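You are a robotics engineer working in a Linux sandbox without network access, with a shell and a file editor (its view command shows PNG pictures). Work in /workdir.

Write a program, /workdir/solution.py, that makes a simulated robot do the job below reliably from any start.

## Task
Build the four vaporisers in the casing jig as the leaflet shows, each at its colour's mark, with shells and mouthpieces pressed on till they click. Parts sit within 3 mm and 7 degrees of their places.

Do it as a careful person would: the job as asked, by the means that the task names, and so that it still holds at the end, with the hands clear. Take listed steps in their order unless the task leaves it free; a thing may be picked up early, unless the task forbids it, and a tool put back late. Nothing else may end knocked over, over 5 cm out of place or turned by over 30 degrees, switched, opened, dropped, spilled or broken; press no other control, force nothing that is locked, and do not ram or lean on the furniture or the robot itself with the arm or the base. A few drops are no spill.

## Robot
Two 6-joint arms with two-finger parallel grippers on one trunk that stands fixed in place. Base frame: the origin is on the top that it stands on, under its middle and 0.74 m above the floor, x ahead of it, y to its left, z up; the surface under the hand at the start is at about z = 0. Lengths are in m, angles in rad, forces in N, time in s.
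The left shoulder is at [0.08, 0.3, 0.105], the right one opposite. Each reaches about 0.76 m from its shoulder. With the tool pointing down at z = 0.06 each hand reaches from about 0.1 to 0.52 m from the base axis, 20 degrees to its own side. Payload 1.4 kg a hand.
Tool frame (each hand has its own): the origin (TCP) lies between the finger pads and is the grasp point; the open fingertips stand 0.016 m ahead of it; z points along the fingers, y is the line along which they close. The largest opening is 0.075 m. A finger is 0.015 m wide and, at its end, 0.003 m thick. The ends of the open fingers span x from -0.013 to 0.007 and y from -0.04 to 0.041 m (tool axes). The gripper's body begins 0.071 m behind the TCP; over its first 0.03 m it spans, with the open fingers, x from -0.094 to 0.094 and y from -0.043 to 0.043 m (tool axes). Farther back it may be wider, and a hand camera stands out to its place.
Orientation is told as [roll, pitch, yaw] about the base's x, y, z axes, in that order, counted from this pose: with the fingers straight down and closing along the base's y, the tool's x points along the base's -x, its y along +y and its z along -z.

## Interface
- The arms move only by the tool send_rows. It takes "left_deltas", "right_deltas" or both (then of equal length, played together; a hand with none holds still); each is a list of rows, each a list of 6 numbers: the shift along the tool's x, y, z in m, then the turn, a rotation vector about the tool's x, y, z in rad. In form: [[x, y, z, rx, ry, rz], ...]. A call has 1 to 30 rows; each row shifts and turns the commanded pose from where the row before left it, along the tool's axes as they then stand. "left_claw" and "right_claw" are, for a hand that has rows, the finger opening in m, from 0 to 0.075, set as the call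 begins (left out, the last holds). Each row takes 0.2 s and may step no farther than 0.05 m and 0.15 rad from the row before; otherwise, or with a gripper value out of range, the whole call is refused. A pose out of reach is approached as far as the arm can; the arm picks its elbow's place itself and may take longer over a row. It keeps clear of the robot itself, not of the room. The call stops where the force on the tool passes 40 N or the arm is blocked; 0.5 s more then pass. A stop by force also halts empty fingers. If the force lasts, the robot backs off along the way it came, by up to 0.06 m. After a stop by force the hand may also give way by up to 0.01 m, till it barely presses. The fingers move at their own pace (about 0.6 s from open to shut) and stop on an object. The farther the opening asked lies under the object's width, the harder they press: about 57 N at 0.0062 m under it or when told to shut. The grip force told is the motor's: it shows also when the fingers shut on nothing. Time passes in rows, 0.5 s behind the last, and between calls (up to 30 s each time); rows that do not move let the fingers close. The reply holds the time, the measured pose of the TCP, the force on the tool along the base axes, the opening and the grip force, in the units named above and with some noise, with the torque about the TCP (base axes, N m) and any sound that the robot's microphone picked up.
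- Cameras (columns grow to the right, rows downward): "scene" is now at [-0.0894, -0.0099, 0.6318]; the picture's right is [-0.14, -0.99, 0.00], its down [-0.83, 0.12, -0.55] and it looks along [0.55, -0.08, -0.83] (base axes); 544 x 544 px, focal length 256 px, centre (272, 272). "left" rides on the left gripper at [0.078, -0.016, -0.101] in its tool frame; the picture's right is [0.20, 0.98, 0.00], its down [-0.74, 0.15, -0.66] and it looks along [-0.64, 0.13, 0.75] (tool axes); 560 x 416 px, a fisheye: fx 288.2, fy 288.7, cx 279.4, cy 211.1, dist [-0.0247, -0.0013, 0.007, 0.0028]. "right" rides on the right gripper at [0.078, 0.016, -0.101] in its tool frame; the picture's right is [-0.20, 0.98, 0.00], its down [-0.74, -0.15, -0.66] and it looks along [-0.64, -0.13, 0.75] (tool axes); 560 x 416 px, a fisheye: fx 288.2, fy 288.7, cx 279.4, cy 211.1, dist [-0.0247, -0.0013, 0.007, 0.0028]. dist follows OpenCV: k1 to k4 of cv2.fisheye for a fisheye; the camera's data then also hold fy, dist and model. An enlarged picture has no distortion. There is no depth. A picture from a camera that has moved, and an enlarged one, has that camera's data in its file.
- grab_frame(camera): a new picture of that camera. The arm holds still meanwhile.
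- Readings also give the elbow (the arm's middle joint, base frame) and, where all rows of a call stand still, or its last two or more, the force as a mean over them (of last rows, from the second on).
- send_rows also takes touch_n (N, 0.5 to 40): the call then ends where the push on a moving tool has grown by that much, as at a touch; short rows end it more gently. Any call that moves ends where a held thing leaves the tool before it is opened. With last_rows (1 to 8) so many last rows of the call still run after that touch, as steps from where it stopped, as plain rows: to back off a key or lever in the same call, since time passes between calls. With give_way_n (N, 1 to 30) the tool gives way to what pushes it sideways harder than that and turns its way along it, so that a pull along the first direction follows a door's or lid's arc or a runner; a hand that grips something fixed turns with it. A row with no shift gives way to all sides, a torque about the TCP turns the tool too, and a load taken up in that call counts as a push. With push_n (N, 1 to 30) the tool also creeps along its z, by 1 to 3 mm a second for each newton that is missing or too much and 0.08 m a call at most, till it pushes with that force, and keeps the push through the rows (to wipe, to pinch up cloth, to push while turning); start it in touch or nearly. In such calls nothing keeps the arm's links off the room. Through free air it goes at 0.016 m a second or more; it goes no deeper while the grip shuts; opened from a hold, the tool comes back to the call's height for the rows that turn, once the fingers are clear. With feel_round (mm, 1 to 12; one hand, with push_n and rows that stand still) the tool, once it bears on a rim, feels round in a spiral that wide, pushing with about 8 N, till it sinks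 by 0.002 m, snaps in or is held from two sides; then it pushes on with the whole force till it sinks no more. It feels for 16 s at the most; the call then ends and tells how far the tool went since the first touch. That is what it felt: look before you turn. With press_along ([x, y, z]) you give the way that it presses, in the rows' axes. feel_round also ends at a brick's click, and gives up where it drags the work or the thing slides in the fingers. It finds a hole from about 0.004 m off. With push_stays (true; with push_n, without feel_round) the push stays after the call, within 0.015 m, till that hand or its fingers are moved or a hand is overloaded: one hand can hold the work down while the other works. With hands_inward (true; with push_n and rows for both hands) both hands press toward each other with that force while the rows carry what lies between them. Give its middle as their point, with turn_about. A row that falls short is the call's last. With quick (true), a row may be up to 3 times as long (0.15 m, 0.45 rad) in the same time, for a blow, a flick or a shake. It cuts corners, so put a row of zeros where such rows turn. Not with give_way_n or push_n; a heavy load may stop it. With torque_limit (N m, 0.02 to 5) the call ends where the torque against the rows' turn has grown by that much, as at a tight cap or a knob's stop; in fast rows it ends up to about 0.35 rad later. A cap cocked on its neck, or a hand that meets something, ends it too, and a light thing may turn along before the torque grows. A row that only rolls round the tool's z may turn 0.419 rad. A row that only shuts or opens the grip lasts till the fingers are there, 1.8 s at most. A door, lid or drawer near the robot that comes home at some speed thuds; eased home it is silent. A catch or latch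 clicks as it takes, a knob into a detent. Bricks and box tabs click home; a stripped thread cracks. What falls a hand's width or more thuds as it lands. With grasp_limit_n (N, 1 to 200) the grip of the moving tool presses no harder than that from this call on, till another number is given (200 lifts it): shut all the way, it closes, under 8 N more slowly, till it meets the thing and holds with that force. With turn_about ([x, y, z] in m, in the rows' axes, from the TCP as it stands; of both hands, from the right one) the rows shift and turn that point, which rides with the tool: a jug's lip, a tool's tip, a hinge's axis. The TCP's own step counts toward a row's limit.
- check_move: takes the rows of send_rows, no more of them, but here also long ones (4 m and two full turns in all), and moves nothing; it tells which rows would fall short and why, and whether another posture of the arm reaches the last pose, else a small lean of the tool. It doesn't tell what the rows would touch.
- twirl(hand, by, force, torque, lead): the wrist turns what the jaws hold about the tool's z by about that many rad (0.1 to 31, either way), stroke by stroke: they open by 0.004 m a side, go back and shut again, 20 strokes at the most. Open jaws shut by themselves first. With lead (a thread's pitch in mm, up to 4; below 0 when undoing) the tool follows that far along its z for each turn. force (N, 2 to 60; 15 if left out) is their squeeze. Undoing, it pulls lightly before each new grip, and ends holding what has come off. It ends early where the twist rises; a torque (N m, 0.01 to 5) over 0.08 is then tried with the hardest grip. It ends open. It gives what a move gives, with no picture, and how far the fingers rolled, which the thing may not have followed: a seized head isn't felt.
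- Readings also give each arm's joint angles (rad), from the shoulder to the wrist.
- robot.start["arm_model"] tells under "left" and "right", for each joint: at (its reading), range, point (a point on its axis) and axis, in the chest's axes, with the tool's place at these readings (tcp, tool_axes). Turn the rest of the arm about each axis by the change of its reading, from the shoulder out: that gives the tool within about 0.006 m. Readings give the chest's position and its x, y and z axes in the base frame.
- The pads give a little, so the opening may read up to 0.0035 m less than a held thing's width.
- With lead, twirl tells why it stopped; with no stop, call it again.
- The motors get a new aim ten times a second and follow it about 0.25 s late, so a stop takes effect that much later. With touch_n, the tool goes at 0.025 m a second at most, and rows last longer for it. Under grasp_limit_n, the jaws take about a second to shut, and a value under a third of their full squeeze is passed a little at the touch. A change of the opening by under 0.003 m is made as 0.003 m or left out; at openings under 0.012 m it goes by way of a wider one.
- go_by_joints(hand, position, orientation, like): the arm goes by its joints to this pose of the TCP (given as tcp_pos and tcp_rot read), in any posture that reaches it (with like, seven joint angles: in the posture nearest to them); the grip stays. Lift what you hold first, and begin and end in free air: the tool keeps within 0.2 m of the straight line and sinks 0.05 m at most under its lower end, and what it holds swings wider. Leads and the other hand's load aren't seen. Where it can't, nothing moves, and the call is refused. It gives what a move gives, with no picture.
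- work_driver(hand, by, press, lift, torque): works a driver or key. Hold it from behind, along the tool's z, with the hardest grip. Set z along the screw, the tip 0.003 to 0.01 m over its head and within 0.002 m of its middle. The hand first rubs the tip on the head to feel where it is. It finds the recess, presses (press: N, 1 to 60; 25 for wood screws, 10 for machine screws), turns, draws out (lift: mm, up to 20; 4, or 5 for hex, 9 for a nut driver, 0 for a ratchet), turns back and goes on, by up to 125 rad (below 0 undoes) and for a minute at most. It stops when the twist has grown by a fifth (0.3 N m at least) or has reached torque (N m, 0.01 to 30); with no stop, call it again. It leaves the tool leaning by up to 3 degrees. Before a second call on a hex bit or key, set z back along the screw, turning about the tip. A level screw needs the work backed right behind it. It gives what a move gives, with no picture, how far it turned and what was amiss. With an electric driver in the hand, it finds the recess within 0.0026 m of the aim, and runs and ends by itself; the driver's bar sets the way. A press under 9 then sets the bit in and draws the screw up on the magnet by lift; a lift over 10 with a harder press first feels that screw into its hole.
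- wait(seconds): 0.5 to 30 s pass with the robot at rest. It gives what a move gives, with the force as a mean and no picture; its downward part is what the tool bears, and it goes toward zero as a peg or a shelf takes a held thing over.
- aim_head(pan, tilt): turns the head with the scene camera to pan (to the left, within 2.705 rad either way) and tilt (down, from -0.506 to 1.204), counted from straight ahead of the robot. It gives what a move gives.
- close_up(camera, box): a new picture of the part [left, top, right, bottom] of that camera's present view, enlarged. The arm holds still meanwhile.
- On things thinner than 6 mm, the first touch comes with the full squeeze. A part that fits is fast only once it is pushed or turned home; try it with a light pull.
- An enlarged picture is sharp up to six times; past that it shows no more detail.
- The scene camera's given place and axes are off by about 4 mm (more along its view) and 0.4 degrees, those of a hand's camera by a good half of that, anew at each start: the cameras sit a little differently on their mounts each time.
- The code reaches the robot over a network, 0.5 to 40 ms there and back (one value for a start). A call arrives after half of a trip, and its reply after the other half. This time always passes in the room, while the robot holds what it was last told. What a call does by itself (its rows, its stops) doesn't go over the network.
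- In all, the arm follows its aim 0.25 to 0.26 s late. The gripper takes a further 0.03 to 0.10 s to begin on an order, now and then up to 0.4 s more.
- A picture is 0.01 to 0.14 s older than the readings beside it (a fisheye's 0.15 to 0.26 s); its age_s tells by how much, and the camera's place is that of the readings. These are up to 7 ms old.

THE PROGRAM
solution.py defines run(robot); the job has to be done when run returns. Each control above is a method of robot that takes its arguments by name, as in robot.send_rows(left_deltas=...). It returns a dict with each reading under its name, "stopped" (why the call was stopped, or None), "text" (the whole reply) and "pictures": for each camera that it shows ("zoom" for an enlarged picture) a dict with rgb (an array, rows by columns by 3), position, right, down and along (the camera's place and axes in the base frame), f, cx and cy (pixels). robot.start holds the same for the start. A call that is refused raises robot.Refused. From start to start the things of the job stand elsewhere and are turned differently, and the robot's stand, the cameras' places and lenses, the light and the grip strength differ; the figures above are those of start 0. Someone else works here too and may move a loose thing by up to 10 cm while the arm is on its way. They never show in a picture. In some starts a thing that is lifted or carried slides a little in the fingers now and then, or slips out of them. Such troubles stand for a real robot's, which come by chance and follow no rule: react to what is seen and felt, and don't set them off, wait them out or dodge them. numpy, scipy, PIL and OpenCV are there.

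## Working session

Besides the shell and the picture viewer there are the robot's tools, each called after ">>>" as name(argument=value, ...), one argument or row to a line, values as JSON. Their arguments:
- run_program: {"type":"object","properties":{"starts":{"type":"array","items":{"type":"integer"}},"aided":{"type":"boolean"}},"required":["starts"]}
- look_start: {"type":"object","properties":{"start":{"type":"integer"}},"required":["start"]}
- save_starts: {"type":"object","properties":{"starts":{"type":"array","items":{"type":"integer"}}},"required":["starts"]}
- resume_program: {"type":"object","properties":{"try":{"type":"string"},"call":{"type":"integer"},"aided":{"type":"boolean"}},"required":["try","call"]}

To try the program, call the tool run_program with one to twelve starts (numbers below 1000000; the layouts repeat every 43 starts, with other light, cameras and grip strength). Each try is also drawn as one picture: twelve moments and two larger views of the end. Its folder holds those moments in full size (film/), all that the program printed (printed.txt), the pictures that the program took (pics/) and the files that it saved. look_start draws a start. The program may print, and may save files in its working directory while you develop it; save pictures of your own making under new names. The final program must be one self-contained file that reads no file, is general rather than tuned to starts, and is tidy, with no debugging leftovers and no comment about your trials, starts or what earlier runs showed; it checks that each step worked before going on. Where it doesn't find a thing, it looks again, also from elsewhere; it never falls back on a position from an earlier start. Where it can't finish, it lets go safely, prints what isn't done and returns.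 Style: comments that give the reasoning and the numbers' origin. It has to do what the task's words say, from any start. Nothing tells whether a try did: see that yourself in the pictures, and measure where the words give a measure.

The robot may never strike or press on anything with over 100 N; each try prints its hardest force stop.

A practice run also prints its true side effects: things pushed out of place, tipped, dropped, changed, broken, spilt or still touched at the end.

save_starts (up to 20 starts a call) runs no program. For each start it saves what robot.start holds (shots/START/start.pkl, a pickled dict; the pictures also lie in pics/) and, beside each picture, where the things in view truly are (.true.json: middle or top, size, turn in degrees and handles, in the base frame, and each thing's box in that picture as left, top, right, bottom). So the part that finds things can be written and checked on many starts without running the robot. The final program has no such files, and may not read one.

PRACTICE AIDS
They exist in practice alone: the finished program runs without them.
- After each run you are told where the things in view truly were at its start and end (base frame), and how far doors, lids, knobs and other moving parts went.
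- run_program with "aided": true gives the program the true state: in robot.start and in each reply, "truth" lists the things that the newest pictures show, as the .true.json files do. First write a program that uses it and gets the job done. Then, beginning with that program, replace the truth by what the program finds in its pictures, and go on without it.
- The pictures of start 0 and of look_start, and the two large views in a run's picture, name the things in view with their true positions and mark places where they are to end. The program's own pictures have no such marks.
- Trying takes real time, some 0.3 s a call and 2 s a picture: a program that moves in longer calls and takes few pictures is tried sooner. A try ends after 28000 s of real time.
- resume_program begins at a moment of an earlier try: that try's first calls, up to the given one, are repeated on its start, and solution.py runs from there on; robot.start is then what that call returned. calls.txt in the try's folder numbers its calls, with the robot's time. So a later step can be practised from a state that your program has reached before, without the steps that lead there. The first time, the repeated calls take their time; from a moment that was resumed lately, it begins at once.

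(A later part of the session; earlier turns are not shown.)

```bash
cd /workdir; cat src/j_job.py src/h_bench.py
```

```text
from i_hands import *  # DEV


# ---------------------------------------------------------------------------
# The job: what to do next, and what to do when that goes wrong.
# ---------------------------------------------------------------------------
class Job(Hands):
    TRIES = 12  # so many troubles with one nest, and it is left as it is
    PATIENCE = 40  # the same for the whole job
    ROUNDS = 400  # a job without troubles takes about 70

    def __init__(self, robot):
        super().__init__(robot)
        self.move, self.nest = None, None  # the move under way, and the nest that it is made for
        self.checked = None  # the step at which stock was last taken; None after a trouble
        self.fumbles = 0  # troubles with the part that is now in the hand

    def step(self):
        """The first of the leaflet's steps that is not done, and the nests that still need it."""
        nests = [nest for nest in self.nests if nest.kind and nest.troubles < self.TRIES]
        nests = [nest for nest in nests if nest in dev.choose(self)]  # DEV
        step = min((len(nest.parts) for nest in nests), default=len(STEPS))
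        return step, [nest for nest in nests if len(nest.parts) == step]

    def take_stock(self):
        """Finds out anew where everything is."""
        view, screens = self.survey()
        for nest in self.nests:
            if nest.doubtful or any(nest.takes(part) and part.last_seen is not None
                                    and norm((part.last_seen - nest.T[:3, 3])[:2]) < 0.04 for part in self.missing()):
                self.inspect(nest)
        sought = self.missing()
        patches = self.search(view, screens, 0.75, sought)
        for part in sought:
            if part.T is not None and any(t.shape is part.shape and norm(t.middle - part.middle) < 10 * MM for t in self.misread):
                patches.append(part.middle)
                part.lose()
        dev.scene(view, self.parts, screens)  # DEV
        for arm in self.arms:
            if not arm.calibrated:
                self.calibrate(arm)
        step, nests = self.step()
        needed = any(nest.takes(part) for nest in nests for part in self.missing())
        if self.missing():
            self.scout(view, screens, patches, 10 if needed else 5 * bool(nests))
        self.checked = step
        dev.checkpoint("stock", self)  # DEV

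    def planner(self, part, width=0.0):
        return Planner(self.arms, self.things(), part, self.zone, width)

    def in_the_way(self, nest, part):
        """Whether another loose part is where this one has to come down."""
        seat, kind = nest.seats(part.kind)[0], part.kind
        points = np.vstack([apply(shift(z=z) @ seat, part.shape.points[::5]) for z in np.linspace(0, kind.rise + HOVER, 5)])
        others = [other for other in self.loose() if other is not part]
        return room_among(others, np.c_[points, np.zeros(len(points))]).min() < 2 * MM

    def seats_for(self, part):
        return next(nest for nest in self.nests if part.paint in (nest.colour, WHITE)).seats(part.kind)

    def choose(self, nests):
        """The best move for one of these nests. Where there is none, one that makes room."""
        options, crowded = [], []
        for nest in nests:
            for part in [part for part in self.loose() if nest.takes(part)]:
                planner, seat = self.planner(part), nest.begun(part)
                if seat is not None:
                    move = planner.straight_in(planner.builds([seat]))
                    move.begun = True
                else:
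                    move = Move() if self.in_the_way(nest, part) else planner.to_seat(nest.seats(part.kind))
                if np.isfinite(move.cost):
                    options.append((move.cost + 0.3 * (move.arm is not self.out), move, nest))
                else:
                    crowded.append((nest, part, nest.T[:3, 3] if planner.can_pick() else part.middle))
            if options and not nest.kind.coloured:  # any of the like parts will do for any nest
                break
        if options:
            return min(options, key=lambda option: option[0])[1:]
        for reach in (0.06, 0.11):
            for nest, part, spot in crowded:
                for other in sorted(self.loose(), key=lambda other: norm((other.middle - spot)[:2])):
                    if other is not part and norm((other.middle - spot)[:2]) < reach + other.shape.radius:
                        move = self.planner(other).aside(self.seats_for(other), [part.middle, nest.T[:3, 3]])
                        if np.isfinite(move.cost):
                            return move, nest
        for nest in nests:
            nest.troubles += 3
        raise Trouble(f"no {nests[0].kind.name} that is still needed can be {'gripped' if crowded else 'found'}")

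    def deliver(self):
        """Brings the held part to where it was meant for. If it has slid, that is planned anew;
        after a trouble it is set down, so that stock can be taken."""
        arm, part, nest = self.move.arm, self.move.part, self.nest
        if self.fumbles > 3:
            return self.abandon(arm)
        if self.fumbles or self.shifted(self.move):
            planner, move = self.planner(part, self.move.width), Move()
            if nest.takes(part) and not self.fumbles and not self.in_the_way(nest, part):
                move = planner.to_seat(nest.seats(part.kind))
            if np.isinf(move.cost):
                move = planner.aside(self.seats_for(part), [nest.T[:3, 3]])
            # Failing all else, it goes back to where it was taken from.
            self.move = move if np.isfinite(move.cost) else Move(0, planner, arm, -1, part.T, 3 * MM, part.T)
            dev.move(self.move, "REPLAN")  # DEV
        if self.move.rest is None:
            self.build_in(self.move, nest)
        else:
            self.set_down(self.move)

    def advance(self):
        """Does the next thing that there is to do; False when nothing is left."""
        if self.out and self.out.held:
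            self.deliver()
            return True
        self.unfold()
        self.move, self.nest, self.fumbles = None, None, 0
        step, nests = self.step()
        if step != self.checked:
            self.take_stock()
        elif nests:
            self.move, self.nest = self.choose(nests)
            dev.move(self.move, "MOVE")  # DEV
            self.take(self.move)
        else:
            return False
        return True

    def work(self):
        troubles = 0
        for _ in range(self.ROUNDS):
            try:
                if troubles > self.PATIENCE or not self.advance():
                    return
            except (Trouble, self.robot.Refused, ValueError, cv2.error) as trouble:
                dev.trouble(trouble, self)  # DEV
                print(f"Looking again: {trouble}.")
                troubles, self.checked = troubles + 1, None
                if self.move:
                    self.fumbles += 1
                    self.nest.troubles += 1
                    if self.move.part.T is not None:
                        self.move.part.failed.append((self.move.arm, self.move.G))

    def close(self):
        """Leaves the hands empty and clear, and tells what is not done."""
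        for _ in range(3):
            try:
                if self.out and self.out.held:
                    self.abandon(self.out)
                self.park()
            except (Trouble, self.robot.Refused) as trouble:
                print(f"While parking: {trouble}.")
        undone = [f"{COLOURS[nest.colour]} from its {nest.kind.name} on" for nest in self.nests if nest.kind]
        if not self.nests:
            print("Not done: the jig was not found.")
        else:
            print(f"Not done: {'; '.join(undone)}." if undone else "All four vaporisers are built.")


def run(robot):
    job = Job(robot)
    job.work()
    job.close()
from g_plan import *  # DEV


# ---------------------------------------------------------------------------
# The bench: what stands where, as the cameras last saw it.
# ---------------------------------------------------------------------------
NARROW = 14 * MM  # fingers this close hide little from their camera
HIGH = 95 * MM  # over a core that was not seen, even one that stands on the jig


class Nest:
    """A place in the jig, and the parts built in it so far."""

    def __init__(self, jig, k, colour):
        self.T, self.colour, self.parts = jig.T @ shift((k - 1.5) * PITCH * MM, 0, PLATE * MM), colour, []
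        self.doubtful, self.troubles = False, 0

    @property
    def kind(self):
        """What goes in next; None when it is complete."""
        return STEPS[len(self.parts)] if len(self.parts) < len(STEPS) else None

    def takes(self, part):
        return part.kind is self.kind and part.paint in (self.colour, WHITE)

    def seats(self, kind):
        """The ways round that a part may sit, over the cap as that lies."""
        T = self.under(self.parts[0].T if self.parts else self.T, self.T) @ shift(z=kind.level)
        return [T, T @ HALF_TURN][:1 + kind.symmetric]

    def under(self, T, like):
        """The upright pose on the plate under pose T, the same way round as pose `like`."""
        M = inv(self.T) @ T
        yaw = wrap(np.arctan2(M[1, 0], M[0, 0]), np.pi) + np.pi * (like[:3, 0] @ self.T[:3, 0] < 0)
        return self.T @ pose(rz(yaw), (*M[:2, 3], 0))

    def begun(self, part):
        """The seat of a part that is already on its way there, and needs only a push."""
        for seat in self.seats(part.kind) if part.kind.clicks else ():
            height = np.clip(part.T[2, 3] - seat[2, 3], 0, part.kind.lips[0] - 2 * MM)
            if within(shift(z=height) @ seat, part.T, (0, 0, 0), 4 * MM, 7):
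                return seat
        return None


class Bench:
    def __init__(self, robot):
        self.robot, self.rng = robot, np.random.default_rng(0)
        self.arms = [Arm(robot, hand) for hand in ("left", "right")]
        self.parts, self.nests = new_parts(), []
        self.jig, self.furniture = None, []
        self.base = [Thing("pole", POLE_FOOT, shift(5 * MM))] + [
            Thing("plate", ARM_PLATE, shift(*arm.read_foot[:2, 3])) for arm in self.arms]
        self.out = None  # the arm that is not parked
        self.misread = []  # what the scene camera took for a part, and a hand's camera did not

    def things(self, without=None):
        """All that stands on the bench."""
        held = [arm.held for arm in self.arms]
        return [t for t in self.base + self.furniture + self.parts
                if t.T is not None and t is not without and t not in held]

    def near(self, point, without=None):
        return [t for t in self.things(without) if t.shape.radius < 0.2 and norm(t.middle - point) < t.shape.radius + 0.12]

    def loose(self):
        """The parts that are not built in, and whose places are known."""
        built = [part for nest in self.nests for part in nest.parts]
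        return [part for part in self.parts if part.T is not None and part not in built]

    def missing(self):
        return [part for part in self.parts if part.T is None]

    def space(self, arm, floor=0.0):
        return Space(arm, self.arms[arm is self.arms[0]], self.things(), floor)

    # -- Getting about ----------------------------------------------------------

    def travel(self, arm, Q, opening=None, floor=0.0):
        """Takes an arm to a posture through free air, after parking the other."""
        if self.out not in (None, arm):
            self.park()
        self.out = arm
        load = (arm.load, arm.in_hand) if arm.held else None
        width = arm.read("gripper_width") if opening is None else max(opening, arm.opening)
        space = self.space(arm, floor)
        try:
            path = space.route(arm.posture, Q, width, load, self.rng)
        except Trouble:
            if space.room(arm.posture, width, load) < 5 * MM:  # hemmed in: straight up is the way out
                arm.line(shift(z=40 * MM) @ arm.tool @ shift(z=-15 * MM), step=8 * MM, rest=1)
            raise
        if load:  # DEV
            dev.say("   carry", len(path), "rows, top %.0f" % (link_frames(arm.foot, path)[-1][:, 2, 3].max() / MM))  # DEV
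        arm.follow(path, opening)

    def go(self, arm, T, opening=None):
        Q = joints_for(arm.foot, T)
        if np.isnan(Q).any():
            raise Trouble(f"the {arm.hand} arm is too short")
        self.travel(arm, Q, opening)

    def park(self):
        if self.out:
            self.travel(self.out, PARKED)
            self.out = None

    def unfold(self):
        """From the start, both hands go straight up and back; nothing has been seen yet."""
        for arm in self.arms:
            if self.jig is None and norm((arm.posture - PARKED) * REACH) > 0.05:
                arm.learn_mount()
                Q = np.linspace(arm.posture, PARKED, 40)
                arm.follow(self.space(arm).timed(Q, np.full(len(Q), FAR)), 40 * MM)

    # -- The scene camera -------------------------------------------------------

    def overview(self, pan=0.0, tilt=1.05):
        """One sharp picture of the bench, put together from enlarged tiles; None without a jig in it."""
        self.robot.aim_head(pan=pan, tilt=tilt)
        frame = self.robot.grab_frame(camera="scene")["pictures"]["scene"]
        gains = white_balance(frame["rgb"][200:350, 200:350])
        coarse = View(frame, gains)
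        jig = self.jig.T if self.jig else find_jig(coarse)
        if jig is None:
            return None
        corners = [(x, jig[1, 3] + y, 0) for x in (-0.05, 0.62) for y in (-0.5, 0.42)]
        uv = np.clip(coarse.pixels(np.array(corners)), 0, coarse.size - 1)
        low, high = uv.min(0) - (0, 12), uv.max(0)
        f = 1000  # gives about 1.3 px per mm at the bench
        zoom, tile = f / frame["f"], coarse.size[0] * frame["f"] / f
        centre = (np.array([frame["cx"], frame["cy"]]) - low) * zoom
        size = tuple(int(n) for n in (high - low) * zoom)
        image, tiles = np.zeros((size[1], size[0], 3), np.uint8), [frame]
        counts = np.ceil((high - low) / (0.98 * tile)).astype(int)
        for u, v in itertools.product(*(np.linspace(a, max(a, b - tile), n) for a, b, n in zip(low, high, counts))):
            u, v = np.clip((u, v), 0, coarse.size - tile)
            box = [float(x) for x in (u, v, u + tile, v + tile)]
            tiles.append(self.robot.close_up(camera="scene", box=box)["pictures"]["zoom"])
        for picture in tiles:
            k = f / picture["f"]
            M = np.c_[k * np.eye(2), centre - 0.5 - k * (np.array([picture["cx"], picture["cy"]]) - 0.5)]
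            cv2.warpAffine(picture["rgb"], M, size, image, cv2.INTER_LINEAR, cv2.BORDER_TRANSPARENT)
        view = View(dict(frame, rgb=image, f=f, cx=centre[0], cy=centre[1]), gains)
        # The jig lies level on the bench, which tells how the camera truly sits.
        prior = spread([6, 6, 12], 0.4, view.C[:3, :3]) + spread(0, [0, 0, 3])
        fit = locate(view, JIG, jig, prior, [part for part in self.parts if part.T is not None], 8 * MM)
        dev.say("jig support", fit.support)  # DEV
        if fit.support < 0.4:
            return None
        if self.jig is None:
            P, ray = fit.world[:3, 3], fit.world[:3, 3] - view.C[:3, 3]
            self.jig = Thing("jig", JIG, pose(rz(np.arctan2(fit.world[1, 0], fit.world[0, 0])), P - ray * P[2] / ray[2]))
            self.nests = [Nest(self.jig, k, colour) for k, colour in enumerate(COLOURS)]
        view.C = self.jig.T @ inv(fit.T)
        return view

    def furnish(self, view):
        """Rack, leaflet and the next station's lid are sought where the station's plan has them,
        counted from the jig; the walls belong to the bench that the jig is screwed to."""
        self.furniture = [self.jig]
        for name, shape, place, play in (("rack", RACK, (0, 0.114), 15), ("leaflet", LEAFLET, (0, 0.218), 15),
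                                         ("lid", LID, (-0.42, 0.045), 8)):
            fit = locate(view, shape, self.jig.T @ shift(*place), spread([play, play, 0.5], [0.1, 0.1, 3]), slack=2 * play * MM)
            dev.say(name, fit.support, dev.six(gap(self.jig.T @ shift(*place), fit.world)))  # DEV
            self.furniture.append(Thing(name, shape, fit.world))
        for size, place in (((100, 1400), (0.572, 0)), ((2000, 100), (0, 0.462)), ((420, 420), (-0.7, 0.18))):
            height = 900 if 100 in size else 150
            self.furniture.append(Thing("wall", Shape([block(MIXED, 0, height, *size)], spacing=1), self.jig.T @ shift(*place)))

    def zone(self, P, margin=0.0):
        """Whether a part of this job can be at P: between lid and wall, and not behind the leaflet."""
        x, y, _ = apply(inv(self.jig.T), P)
        return (-0.37 + margin < x < 0.52 - margin and y + margin < (0.225 if abs(x) < 0.21 + margin else 0.4)
                and P[0] > -0.08 + margin)

    def robot_screens(self):
        """The robot as it hides the bench from a camera."""
        screens = [self.base[0]]
        for arm in self.arms:
            screens.append(Thing("foot", ARM_FOOT, shift(*arm.read_foot[:2, 3])))
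            screens.append(Thing("upper arm", UPPER_ARM, link_frames(arm.foot, arm.posture)[1]))
        return screens

    def gone(self, view, screens, part):
        """Whether a view shows that a part is not where it was thought."""
        others = self.near(part.middle, part) + screens
        corners = apply(part.T, part.shape.corners)
        if in_sight(view, view.C, corners[corners[:, 2] > part.middle[2]], others).mean() < 0.7:
            return False
        fit = locate(view, part.shape, part.T, spread(2.5, 2), others, 6 * MM, fine=False)
        if fit.support < 0.6:  # DEV
            dev.say("   doubt", part.name, "%.2f" % fit.support, fit.count, dev.six(gap(part.T, fit.world)))  # DEV
        return fit.support < 0.45 or not within(part.T, fit.world, part.shape.centre, 7 * MM, 12)

    def search(self, view, screens, distance, parts, askew=False):
        """Seeks missing parts in a view. Returns the places of the paint that is still unexplained."""
        search = Search(view, self.furniture[:3] + self.base[1:], screens, self.zone, distance, askew)
        for part in search.run(parts, [part for part in self.parts if part.T is not None]):
            part.clicked = False
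            dev.say("found", part.name, (part.middle * 1e3).round(), "tilt", round(np.arccos(part.T[2, 2]) / DEG), "askew" * askew)  # DEV
        gain = search.gains()
        return [P for paint in {part.paint for part in parts if part.T is None} for _, _, P in search.patches(gain, paint)]

    def survey(self):
        """Checks the whole bench with the scene camera. Returns the view and what hides things in it."""
        self.park()
        views = (self.overview(*aim) for aim in ((0, 1.05), (-0.3, 0.95), (0.3, 0.95)))
        view = next((view for view in views if view is not None), None)
        if view is None:
            raise Trouble("the jig is not to be seen")
        self.furnish(view)
        screens = self.robot_screens()
        for part in [part for part in self.loose() if self.gone(view, screens, part)]:
            part.lose()
        for nest in self.nests:  # while the top part is in its place, so are those under it
            top = [part for part in nest.parts if part.kind is not SEAL][-1:]
            nest.doubtful |= any(self.gone(view, screens, part) for part in top)
        return view, screens

    # -- The hand cameras -------------------------------------------------------

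    def calibrate(self, arm):
        """Shows the arm the jig from the postures that teach it most."""
        space = self.space(arm, HIGH)
        choices = np.vstack([space.vantages(self.jig.T[:3, 3], (0.22, far), self.rng)[:40] for far in (0.29, 0.4)])
        good, mounted = 0, 0

        def worth(Q):
            read = arm.as_read(Q)
            slopes = arm.slopes(lambda errors: inv(arm.camera(errors, read)) @ self.jig.T)
            far = norm(arm.camera(None, read)[:3, 3] - self.jig.T[:3, 3]) / 0.25
            return (np.linalg.slogdet(slopes @ arm.doubt @ slopes.T + arm.REST * far ** 2)[1] - 12 * np.log(far)
                    - 2 * norm((Q - arm.posture) * REACH))

        for _ in range(min(10, len(choices))):
            best = np.argmax([worth(Q) for Q in choices])
            self.travel(arm, choices[best], NARROW if mounted else 40 * MM, HIGH)
            choices = np.delete(choices, best, 0)
            if mounted < 2:
                mounted += arm.learn_mount()
            view = arm.look(apply(self.jig.T, JIG.corners) if good else None, 20 * MM)
            before = arm.camera()  # DEV
            fit = arm.find(view, JIG, self.jig.T, np.zeros((6, 6)), self.things(self.jig), trust=0.55)
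            dev.fit(view, fit, "calibrate")  # DEV
            dev.say("   surprise %.1f" % fit.surprise, dev.six(gap(before, arm.camera())), "left", dev.six(gap(self.jig.T, fit.world)))  # DEV
            good += fit.support > 0.55 and fit.surprise < 5
            if good == 5:
                break
        dev.say(arm.hand, dev.six(arm.errors[:6]), arm.errors[6:16] / DEG, dev.six(arm.errors[16:]))  # DEV
        if good < 3:
            raise Trouble(f"the {arm.hand} hand's camera does not find the jig")
        arm.calibrated = True

    def go_and_see(self, point, distances, points, weights, things, floor=0.0):
        """Takes a hand's camera to where it sees most of the weighted points past the things.
        Returns that arm, or None if neither has a view of the point."""
        options = []
        for arm in self.arms:
            for Q in self.space(arm, floor).vantages(point, distances, self.rng)[:16]:
                tool = link_frames(arm.foot, Q)[-1]
                seen = in_sight(arm.lens, tool @ arm.mount, points, things + [Thing("fingers", fingers_shape(NARROW), tool)])
                options.append((weights[seen].sum() * (1 if arm is self.out else 0.9), arm, Q))
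        if not options:
            return None
        _, arm, Q = max(options, key=lambda option: option[0])
        self.travel(arm, Q, NARROW, floor)
        return arm

    def scout(self, view, screens, patches, looks):
        """Seeks the missing parts with the hands' cameras: where the scene camera's view has
        unexplained paint, where they were last seen, and where that view could not see."""
        cells = np.array([(x, y, 25 * MM) for x in np.arange(-0.06, 0.62, 0.02) for y in np.arange(-0.7, 0.7, 0.02)
                          if self.zone((x, y, 0)) and np.hypot(x - 0.06, abs(y) - 0.3) < 0.65])
        cells = cells[room_among(self.things() + screens, np.c_[cells, np.zeros(len(cells))]) > 0]
        cells[room_among(self.furniture[:2], np.c_[cells, np.zeros(len(cells))]) > 20 * MM, 2] = 10 * MM

        def around(P, radius):
            return np.exp(-0.5 * (np.linalg.norm((cells - P)[:, :2], axis=1) / radius) ** 2)

        weights = np.where(in_sight(view, view.C, cells, self.things() + screens), 0.05, 1.0)
        for part in self.missing():
            if part.last_seen is not None:
                weights *= 1 + 5 * around(part.last_seen, 0.12)
                weights += 3 * around(part.last_seen, 0.04)
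        weights += sum(8 * around(P, 0.02) for P in patches)
        for _ in range(looks):
            if not self.missing():
                return
            point = cells[(np.exp(-0.5 * (cdist(cells, cells) / 0.04) ** 2) @ weights).argmax()]
            close = around(point, 0.11) > 0.6
            arm = self.go_and_see(point, (0.21, 0.3), cells[close], weights[close],
                                  self.things() + self.robot_screens()[1::2], HIGH)
            weights *= 1 - 0.6 * around(point, 0.04)
            if arm:
                view, screens = arm.look(cells[close]), self.robot_screens() + arm.screens()
                for part in self.loose():
                    if norm(part.middle - point) < 0.11 and self.gone(view, screens, part):
                        part.lose()
                for askew in (False, True):
                    self.search(view, screens, norm(point - view.C[:3, 3]), self.missing(), askew)
                weights[close & in_sight(view, view.C, cells, self.things() + screens)] *= 0.15
                dev.scene(view, self.parts, screens)  # DEV
```

```bash
cd /workdir; cat dev/plantest.py; cat dev/ed.py; cat src/c_parts.py
```

```text
import sys; sys.path.insert(0,'/workdir/src')
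from g_plan import *
import pickle,time
np.set_printoptions(precision=2,suppress=True,linewidth=200)
class R: start=pickle.load(open('/workdir/shots/0/start.pkl','rb'))
arms=[Arm(R,h) for h in ('left','right')]
def fixtures(J,rack):
    return [Thing('jig',JIG,J),Thing('rack',RACK,rack),Thing('leaflet',LEAFLET,J@shift(0,0.212)),Thing('lid',LID,J@shift(-.42,.045)),
     Thing('wall',Shape([block(MIXED,0,900,100,1400)],spacing=1),J@shift(0.57,0)),Thing('wall',Shape([block(MIXED,0,900,1800,100)],spacing=1),J@shift(0,0.46)),
     Thing('pole',Shape([block(MIXED,0,45,110,110,54)],spacing=1),shift(0.005))]
for k in STEPS: t=time.time(); print(k.name,len(grips_of(k).G),round(time.time()-t,2),end='; ')
print()
for s in [int(a) for a in sys.argv[1:]]:
    lay=pickle.load(open(f'/tmp/lay{s}.pkl','rb')); J=lay['J']; parts=new_parts()
    for p,T in zip(parts,lay['parts']): p.T=T
    fx=fixtures(J,lay['rack']); print('start',s,J[:2,3]); t=time.time()
    for kind in STEPS:
        out=[]
        for n,p in enumerate([p for p in parts if p.kind is kind]):
            seat=J@shift((n-1.5)*PITCH*MM,0,PLATE*MM+kind.level)
            txt=''
            for _ in range(4):
                if p.T is None: txt='none'; break
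                m=Planner(arms,fx+[q for q in parts if q.T is not None],p,lambda P,m:(lambda x,y,_:-0.37+m<x<0.52-m and y+m<(0.225 if abs(x)<0.21+m else 0.4))(*apply(inv(J),P))).to_seat([seat,seat@HALF_TURN][:1+kind.symmetric])
                if np.isinf(m.cost): txt+=' FAIL%s t%.0f'%(p.middle[:2],np.arccos(p.T[2,2])/DEG); break
                txt+='%s%.1f w%.0f a%.0f'%(m.arm.hand[0],m.cost,m.width/MM,np.arccos(-m.G[2,2])/DEG)
                if m.rest is None: break
                txt+='>t%.0f>'%(np.arccos(np.clip(m.target[2,2],-1,1))/DEG); p.T=m.rest
            p.T=seat; out.append(txt)
        print('  ',kind.name[:5],' | '.join(out))
    print('   time %.0f'%(time.time()-t))
def sub(f,a,b):
    f=f if '/' in f else '/workdir/src/'+f+'.py'
    s=open(f).read(); assert s.count(a)==1,(f,a[:80],s.count(a)); open(f,'w').write(s.replace(a,b))
def cut(f,a,b,new):
    """replace from the start of a up to (not including) b"""
    f=f if '/' in f else '/workdir/src/'+f+'.py'
    s=open(f).read(); assert s.count(a)==1,(f,a[:80],s.count(a)); i=s.index(a); j=s.index(b,i+1) if b else len(s); open(f,'w').write(s[:i]+new+s[j:])
from b_shape import *  # DEV

# ---------------------------------------------------------------------------
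# The things of the job. Sizes are in mm, measured from their outlines in enlarged pictures.
# A part's origin is the middle of its underside as built, z up, x along its length.
# ---------------------------------------------------------------------------
BODY = (38, 24, 9)  # length, width and corner radius of cap, shell and mouthpiece
BORE = (33.9, 19.8, 7)  # the shell's inside
SPIGOT = (33.6, 19.5, 6.7)  # what cap and mouthpiece push into the shell
BOSS = (16, 9.6, 2.9)  # on top of the seal


def inset(outline, by):
    return tuple(size - k * by for size, k in zip(outline, (2, 2, 1)))


def cap_shape(paint):
    return Shape([Piece(paint, ring(0, *inset(BODY, 0.7)), ring(0.6, *BODY), ring(9.9, *BODY)),
                  Piece(paint, ring(9.9, *SPIGOT), ring(15.9, *SPIGOT), ring(17.4, *inset(SPIGOT, 1))),
                  hollow(paint, 17.4, 29, 14, 1.8, deep=1.4)])


def shell_shape(paint):
    return Shape([block(paint, 0, 61.9, *BODY), block(WHITE, 61.9, 67.1, *BODY), block(paint, 67.1, 73.2, *BODY),
                  hollow(paint, 73.2, *BORE, deep=0.8), hollow(paint, 0, *BORE, facing=-1, deep=0.8)])


@functools.lru_cache
def open_shell(paint):
    """The shell as a tube, through whose mouth the seal can be seen."""
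    rings = [ring(z, *outline)[np.arange(28) % 7 % 2 == 0] for z in (0, 73.2) for outline in (BODY, BORE)]
    return Shape([Piece(paint, *(r[[k - 1, k]] for r in rings), rough=True) for k in range(16)], spacing=1)


def mouthpiece_shape(paint):
    root, tip = (23.6, 11.1, 5), (22.8, 10.5, 5)
    return Shape([Piece(paint, ring(0, *inset(SPIGOT, 1.1)), ring(1.1, *SPIGOT), ring(5, *SPIGOT)),
                  Piece(paint, ring(5, *BODY), ring(12.7, *BODY), ring(19.3, *root)),
                  Piece(paint, ring(19.3, *root), ring(30.1, *tip), ring(31.5, *inset(tip, 1.4))),
                  hollow(paint, 0, 26, 13, 4, facing=-1), hollow(BLACK, 31.5, 8.1, 2.8, 1.3)])


def core_shape(_):
    """Battery towards -x, circuit board towards +x, pad and pin on top. The cell between
    battery and pad mirrors whatever is near, so it has no paint."""
    pad, battery = (31.5, 18.4, 8), (21.3, 13.1, 1.6)
    return Shape([Piece(WHITE, ring(38, *pad), ring(69.6, *pad), ring(70.5, *inset(pad, 0.9))),
                  Piece(BLUE, ring(3.4, *inset(battery, 1), x=-1.7), ring(4.4, *battery, x=-1.7),
                        ring(20.5, *battery, x=-1.7), ring(21.5, *inset(battery, 1), x=-1.7)),
                  filler(21.5, 38, 21.8, 13, 6, x=-1.1), block(BLACK, 0, 38, 1, 12.1, x=12.2),
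                  block(WHITE, 70.5, 80, 2.3, 2.3, 1.1), hollow(WHITE, 70.5, 9.2, 9.2, 4.5)])


def seal_shape(_):
    return Shape([block(WHITE, 0, 2.9, 32.2, 18.4, 6.8),
                  Piece(WHITE, ring(2.9, *BOSS), ring(13.1, *BOSS), ring(13.6, *inset(BOSS, 0.5))),
                  hollow(BLACK, 13.6, 3.4, 3.4, 1.65)], spacing=1.5 * MM)


@functools.lru_cache
def squeezed_seal(axis, width):
    """A seal that is gripped by its boss gives all over, by as much as the boss does."""
    scale = np.where(np.arange(3) == axis, min(width / MM / BOSS[axis], 1), 1)
    return Shape([piece.scaled(scale) for piece in seal_shape(WHITE).pieces], spacing=1.5 * MM)


PITCH = 62  # from nest to nest
PLATE = 6  # the jig's top
NEST = 5.9  # a nest's rim over the plate


def jig_shape():
    """x runs from the red to the purple nest, y away from the marks; z = 0 is the bench.
    The plate's sides mirror the mat, so only its top has edges."""
    pieces = [block(WHITE, PLATE - 0.1, PLATE, 263.2, 71.5, y=-6.05), filler(0, PLATE - 0.1, 263.2, 71.5, y=-6.05)]
    for k, colour in enumerate(COLOURS):
        x = (k - 1.5) * PITCH
        pieces += [block(BLACK, PLATE, PLATE + NEST, 52.1, 38.05, 4.3, x=x),
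                   filler(PLATE + NEST, PLATE + NEST + 0.05, 41, 27, 10, x=x),
                   block(colour, PLATE - 0.1, PLATE + 0.05, 36, 12.9, x=x, y=-30.5)]
    return Shape(pieces, spacing=3 * MM)


JIG = jig_shape()

# Sections through a finger: z, x from, x to, inner and outer face counted from the opening.
FINGER = [(16, -7.2, 5.5, -0.1, 2.8), (-11.1, -30.9, 5.2, 0.85, 7.9), (-46, -62.3, 4.9, 3.0, 22.8),
          (-56, -94, 4.9, 3.5, 26), (-75, -94, 4.9, 3.5, 26)]


def fingers_shape(opening):
    """The gripper as its own camera sees it, in the tool's frame."""
    pieces = [filler(-100, -71, 112, 90, x=-38)]
    for side in (1, -1):
        cuts = [np.array([(x, side * (opening / MM / 2 + y), z) for x in (x0, x1) for y in (y0, y1)]) * MM
                for z, x0, x1, y0, y1 in FINGER]
        pieces += [Piece(BLACK, *cuts[:2]), Piece(BLACK, *cuts[1:3]), Piece(MIXED, *cuts[2:], rough=True)]
    shape = Shape(pieces); shape.opening = float(opening); return shape  # DEV
    return Shape(pieces)


RACK = Shape([block(BLACK, 0, 4, 244, 40)]
             + [block(BLACK, 4, 20, 42, 28, 3, x=(k - 1.5) * PITCH) for k in range(4)], spacing=3 * MM)
LEAFLET = Shape([Piece(WHITE, ring(0, 424, 190, y=95), ring(258, 424, 4, y=152))], spacing=6 * MM)
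LID_HANDLE = block(BLUE, 90, 111.3, 15.3, 55.2, 4)
LID = Shape([LID_HANDLE, filler(0, 92, 118, 200)], spacing=6 * MM)
POLE_FOOT = Shape([block(MIXED, 0, 45, 110, 110, 54)], spacing=1)
ARM_FOOT = Shape([block(MIXED, 0, 135, 72, 72, 30, x=4)], spacing=1)
UPPER_ARM = Shape([block(MIXED, 10, 300, 80, 80, 15)], spacing=1)
ARM_PLATE = Shape([block(BLACK, 0, 3, 72, 204)], spacing=1)


class Kind:
    """A kind of part; heights are in mm, angles in degrees.

    level: the height of its underside over the jig's plate when it is built in.
    rise: how far over that it clears what it goes onto; lips: the heights at which it can catch on an edge.
    rests: the ways it may be found, as (turn from upright, how usual).
    lies: those in which it may be laid down, as (turn, cost); tips_back: tilts from which it falls upright.
    lean: the most that the tool may lean to build it in; lever: how far beside it the wrist may then be.
    drop: it may be let fall from so far over its place. squeeze: the grip, in N.
    """

    def __init__(self, name, build, level, rise, lips, rests, lies, tips_back=(), lean=31, lever=30, drop=0,
                 squeeze=200, clicks=False):
        self.name, self.level, self.rise, self.lips = name, level * MM, rise * MM, np.array(lips) * MM
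        self.coloured, self.symmetric = build not in (core_shape, seal_shape), build is not core_shape
        self.shapes = {paint: build(paint) for paint in (COLOURS if self.coloured else [WHITE])}
        self.centre = next(iter(self.shapes.values())).centre
        self.rests = [(np.eye(3), 1.0)] + rests
        # (turn at rest, tilt at which it is let go, cost)
        self.ways_down = [(np.eye(3), 0.0, 0.3 * (not self.symmetric))] + [(R, 0.0, cost) for R, cost in lies] \
            + [(np.eye(3), sign * tilt * DEG, tilt / 20) for tilt in tips_back for sign in (1, -1)]
        self.lean, self.lever, self.drop = lean * DEG, lever * MM, drop * MM
        self.squeeze, self.clicks = squeeze, clicks


def sides(turn, degrees, weight):
    return [(turn(sign * degrees * DEG), weight) for sign in (1, -1)]


CAP = Kind("end cap", cap_shape, 0, NEST, [NEST], [(rx(np.pi), 0.5), (rx(90 * DEG), 0.4)],
           sides(rx, 90, 2), tips_back=(15, 30), lean=50, lever=150, drop=4.5)
CORE = Kind("core", core_shape, 3, 14.4, [14.4], sides(rx, 86, 1) + sides(rx, 69, 0.9) + sides(ry, 86, 0.8)
            + sides(ry, 67, 0.9), sides(rx, 86, 0), lean=60, lever=100)
SHELL = Kind("shell", shell_shape, 10, 73, [63.5, 7.4], [(rx(90 * DEG), 1), (ry(90 * DEG), 0.5), (rx(np.pi), 0.6)],
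             sides(rx, 90, 0), clicks=True)
SEAL = Kind("top seal", seal_shape, 73.5, 9.7, [9.7], [(rx(np.pi), 0.4), (rx(110 * DEG), 0.5)],
            sides(rx, 110, 2), tips_back=(15, 30), lever=150, drop=4.5, squeeze=10)
MOUTHPIECE = Kind("mouthpiece", mouthpiece_shape, 78.2, 8.9, [5], [(rx(111 * DEG), 1), (rx(np.pi), 0.4)],
                  sides(rx, 111, 0), tips_back=(12, 24), clicks=True)
STEPS = (CAP, CORE, SHELL, SEAL, MOUTHPIECE)  # the leaflet's order


class Thing:
    """Something on the bench, at pose T."""

    def __init__(self, name, shape, T):
        self.name, self.shape, self.T = name, shape, T

    @property
    def middle(self):
        return apply(self.T, self.shape.centre)


class Part(Thing):
    """A part of the job. T is None while it is not known where it is."""

    def __init__(self, kind, colour):
        self.kind, self.paint = kind, colour if kind.coloured else WHITE
        super().__init__(f"{COLOURS[colour]} {kind.name}" if kind.coloured else kind.name, kind.shapes[self.paint], None)
        self.doubt = None  # the covariance of T
        self.last_seen = None  # where it was when it was lost
        self.failed = []  # the (arm, grip) pairs that went wrong
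        self.clicked = False

    def lose(self, where=None):
        self.last_seen, self.T = self.middle if where is None else where, None


def new_parts():
    return [Part(kind, colour) for kind in STEPS for colour in COLOURS]
```

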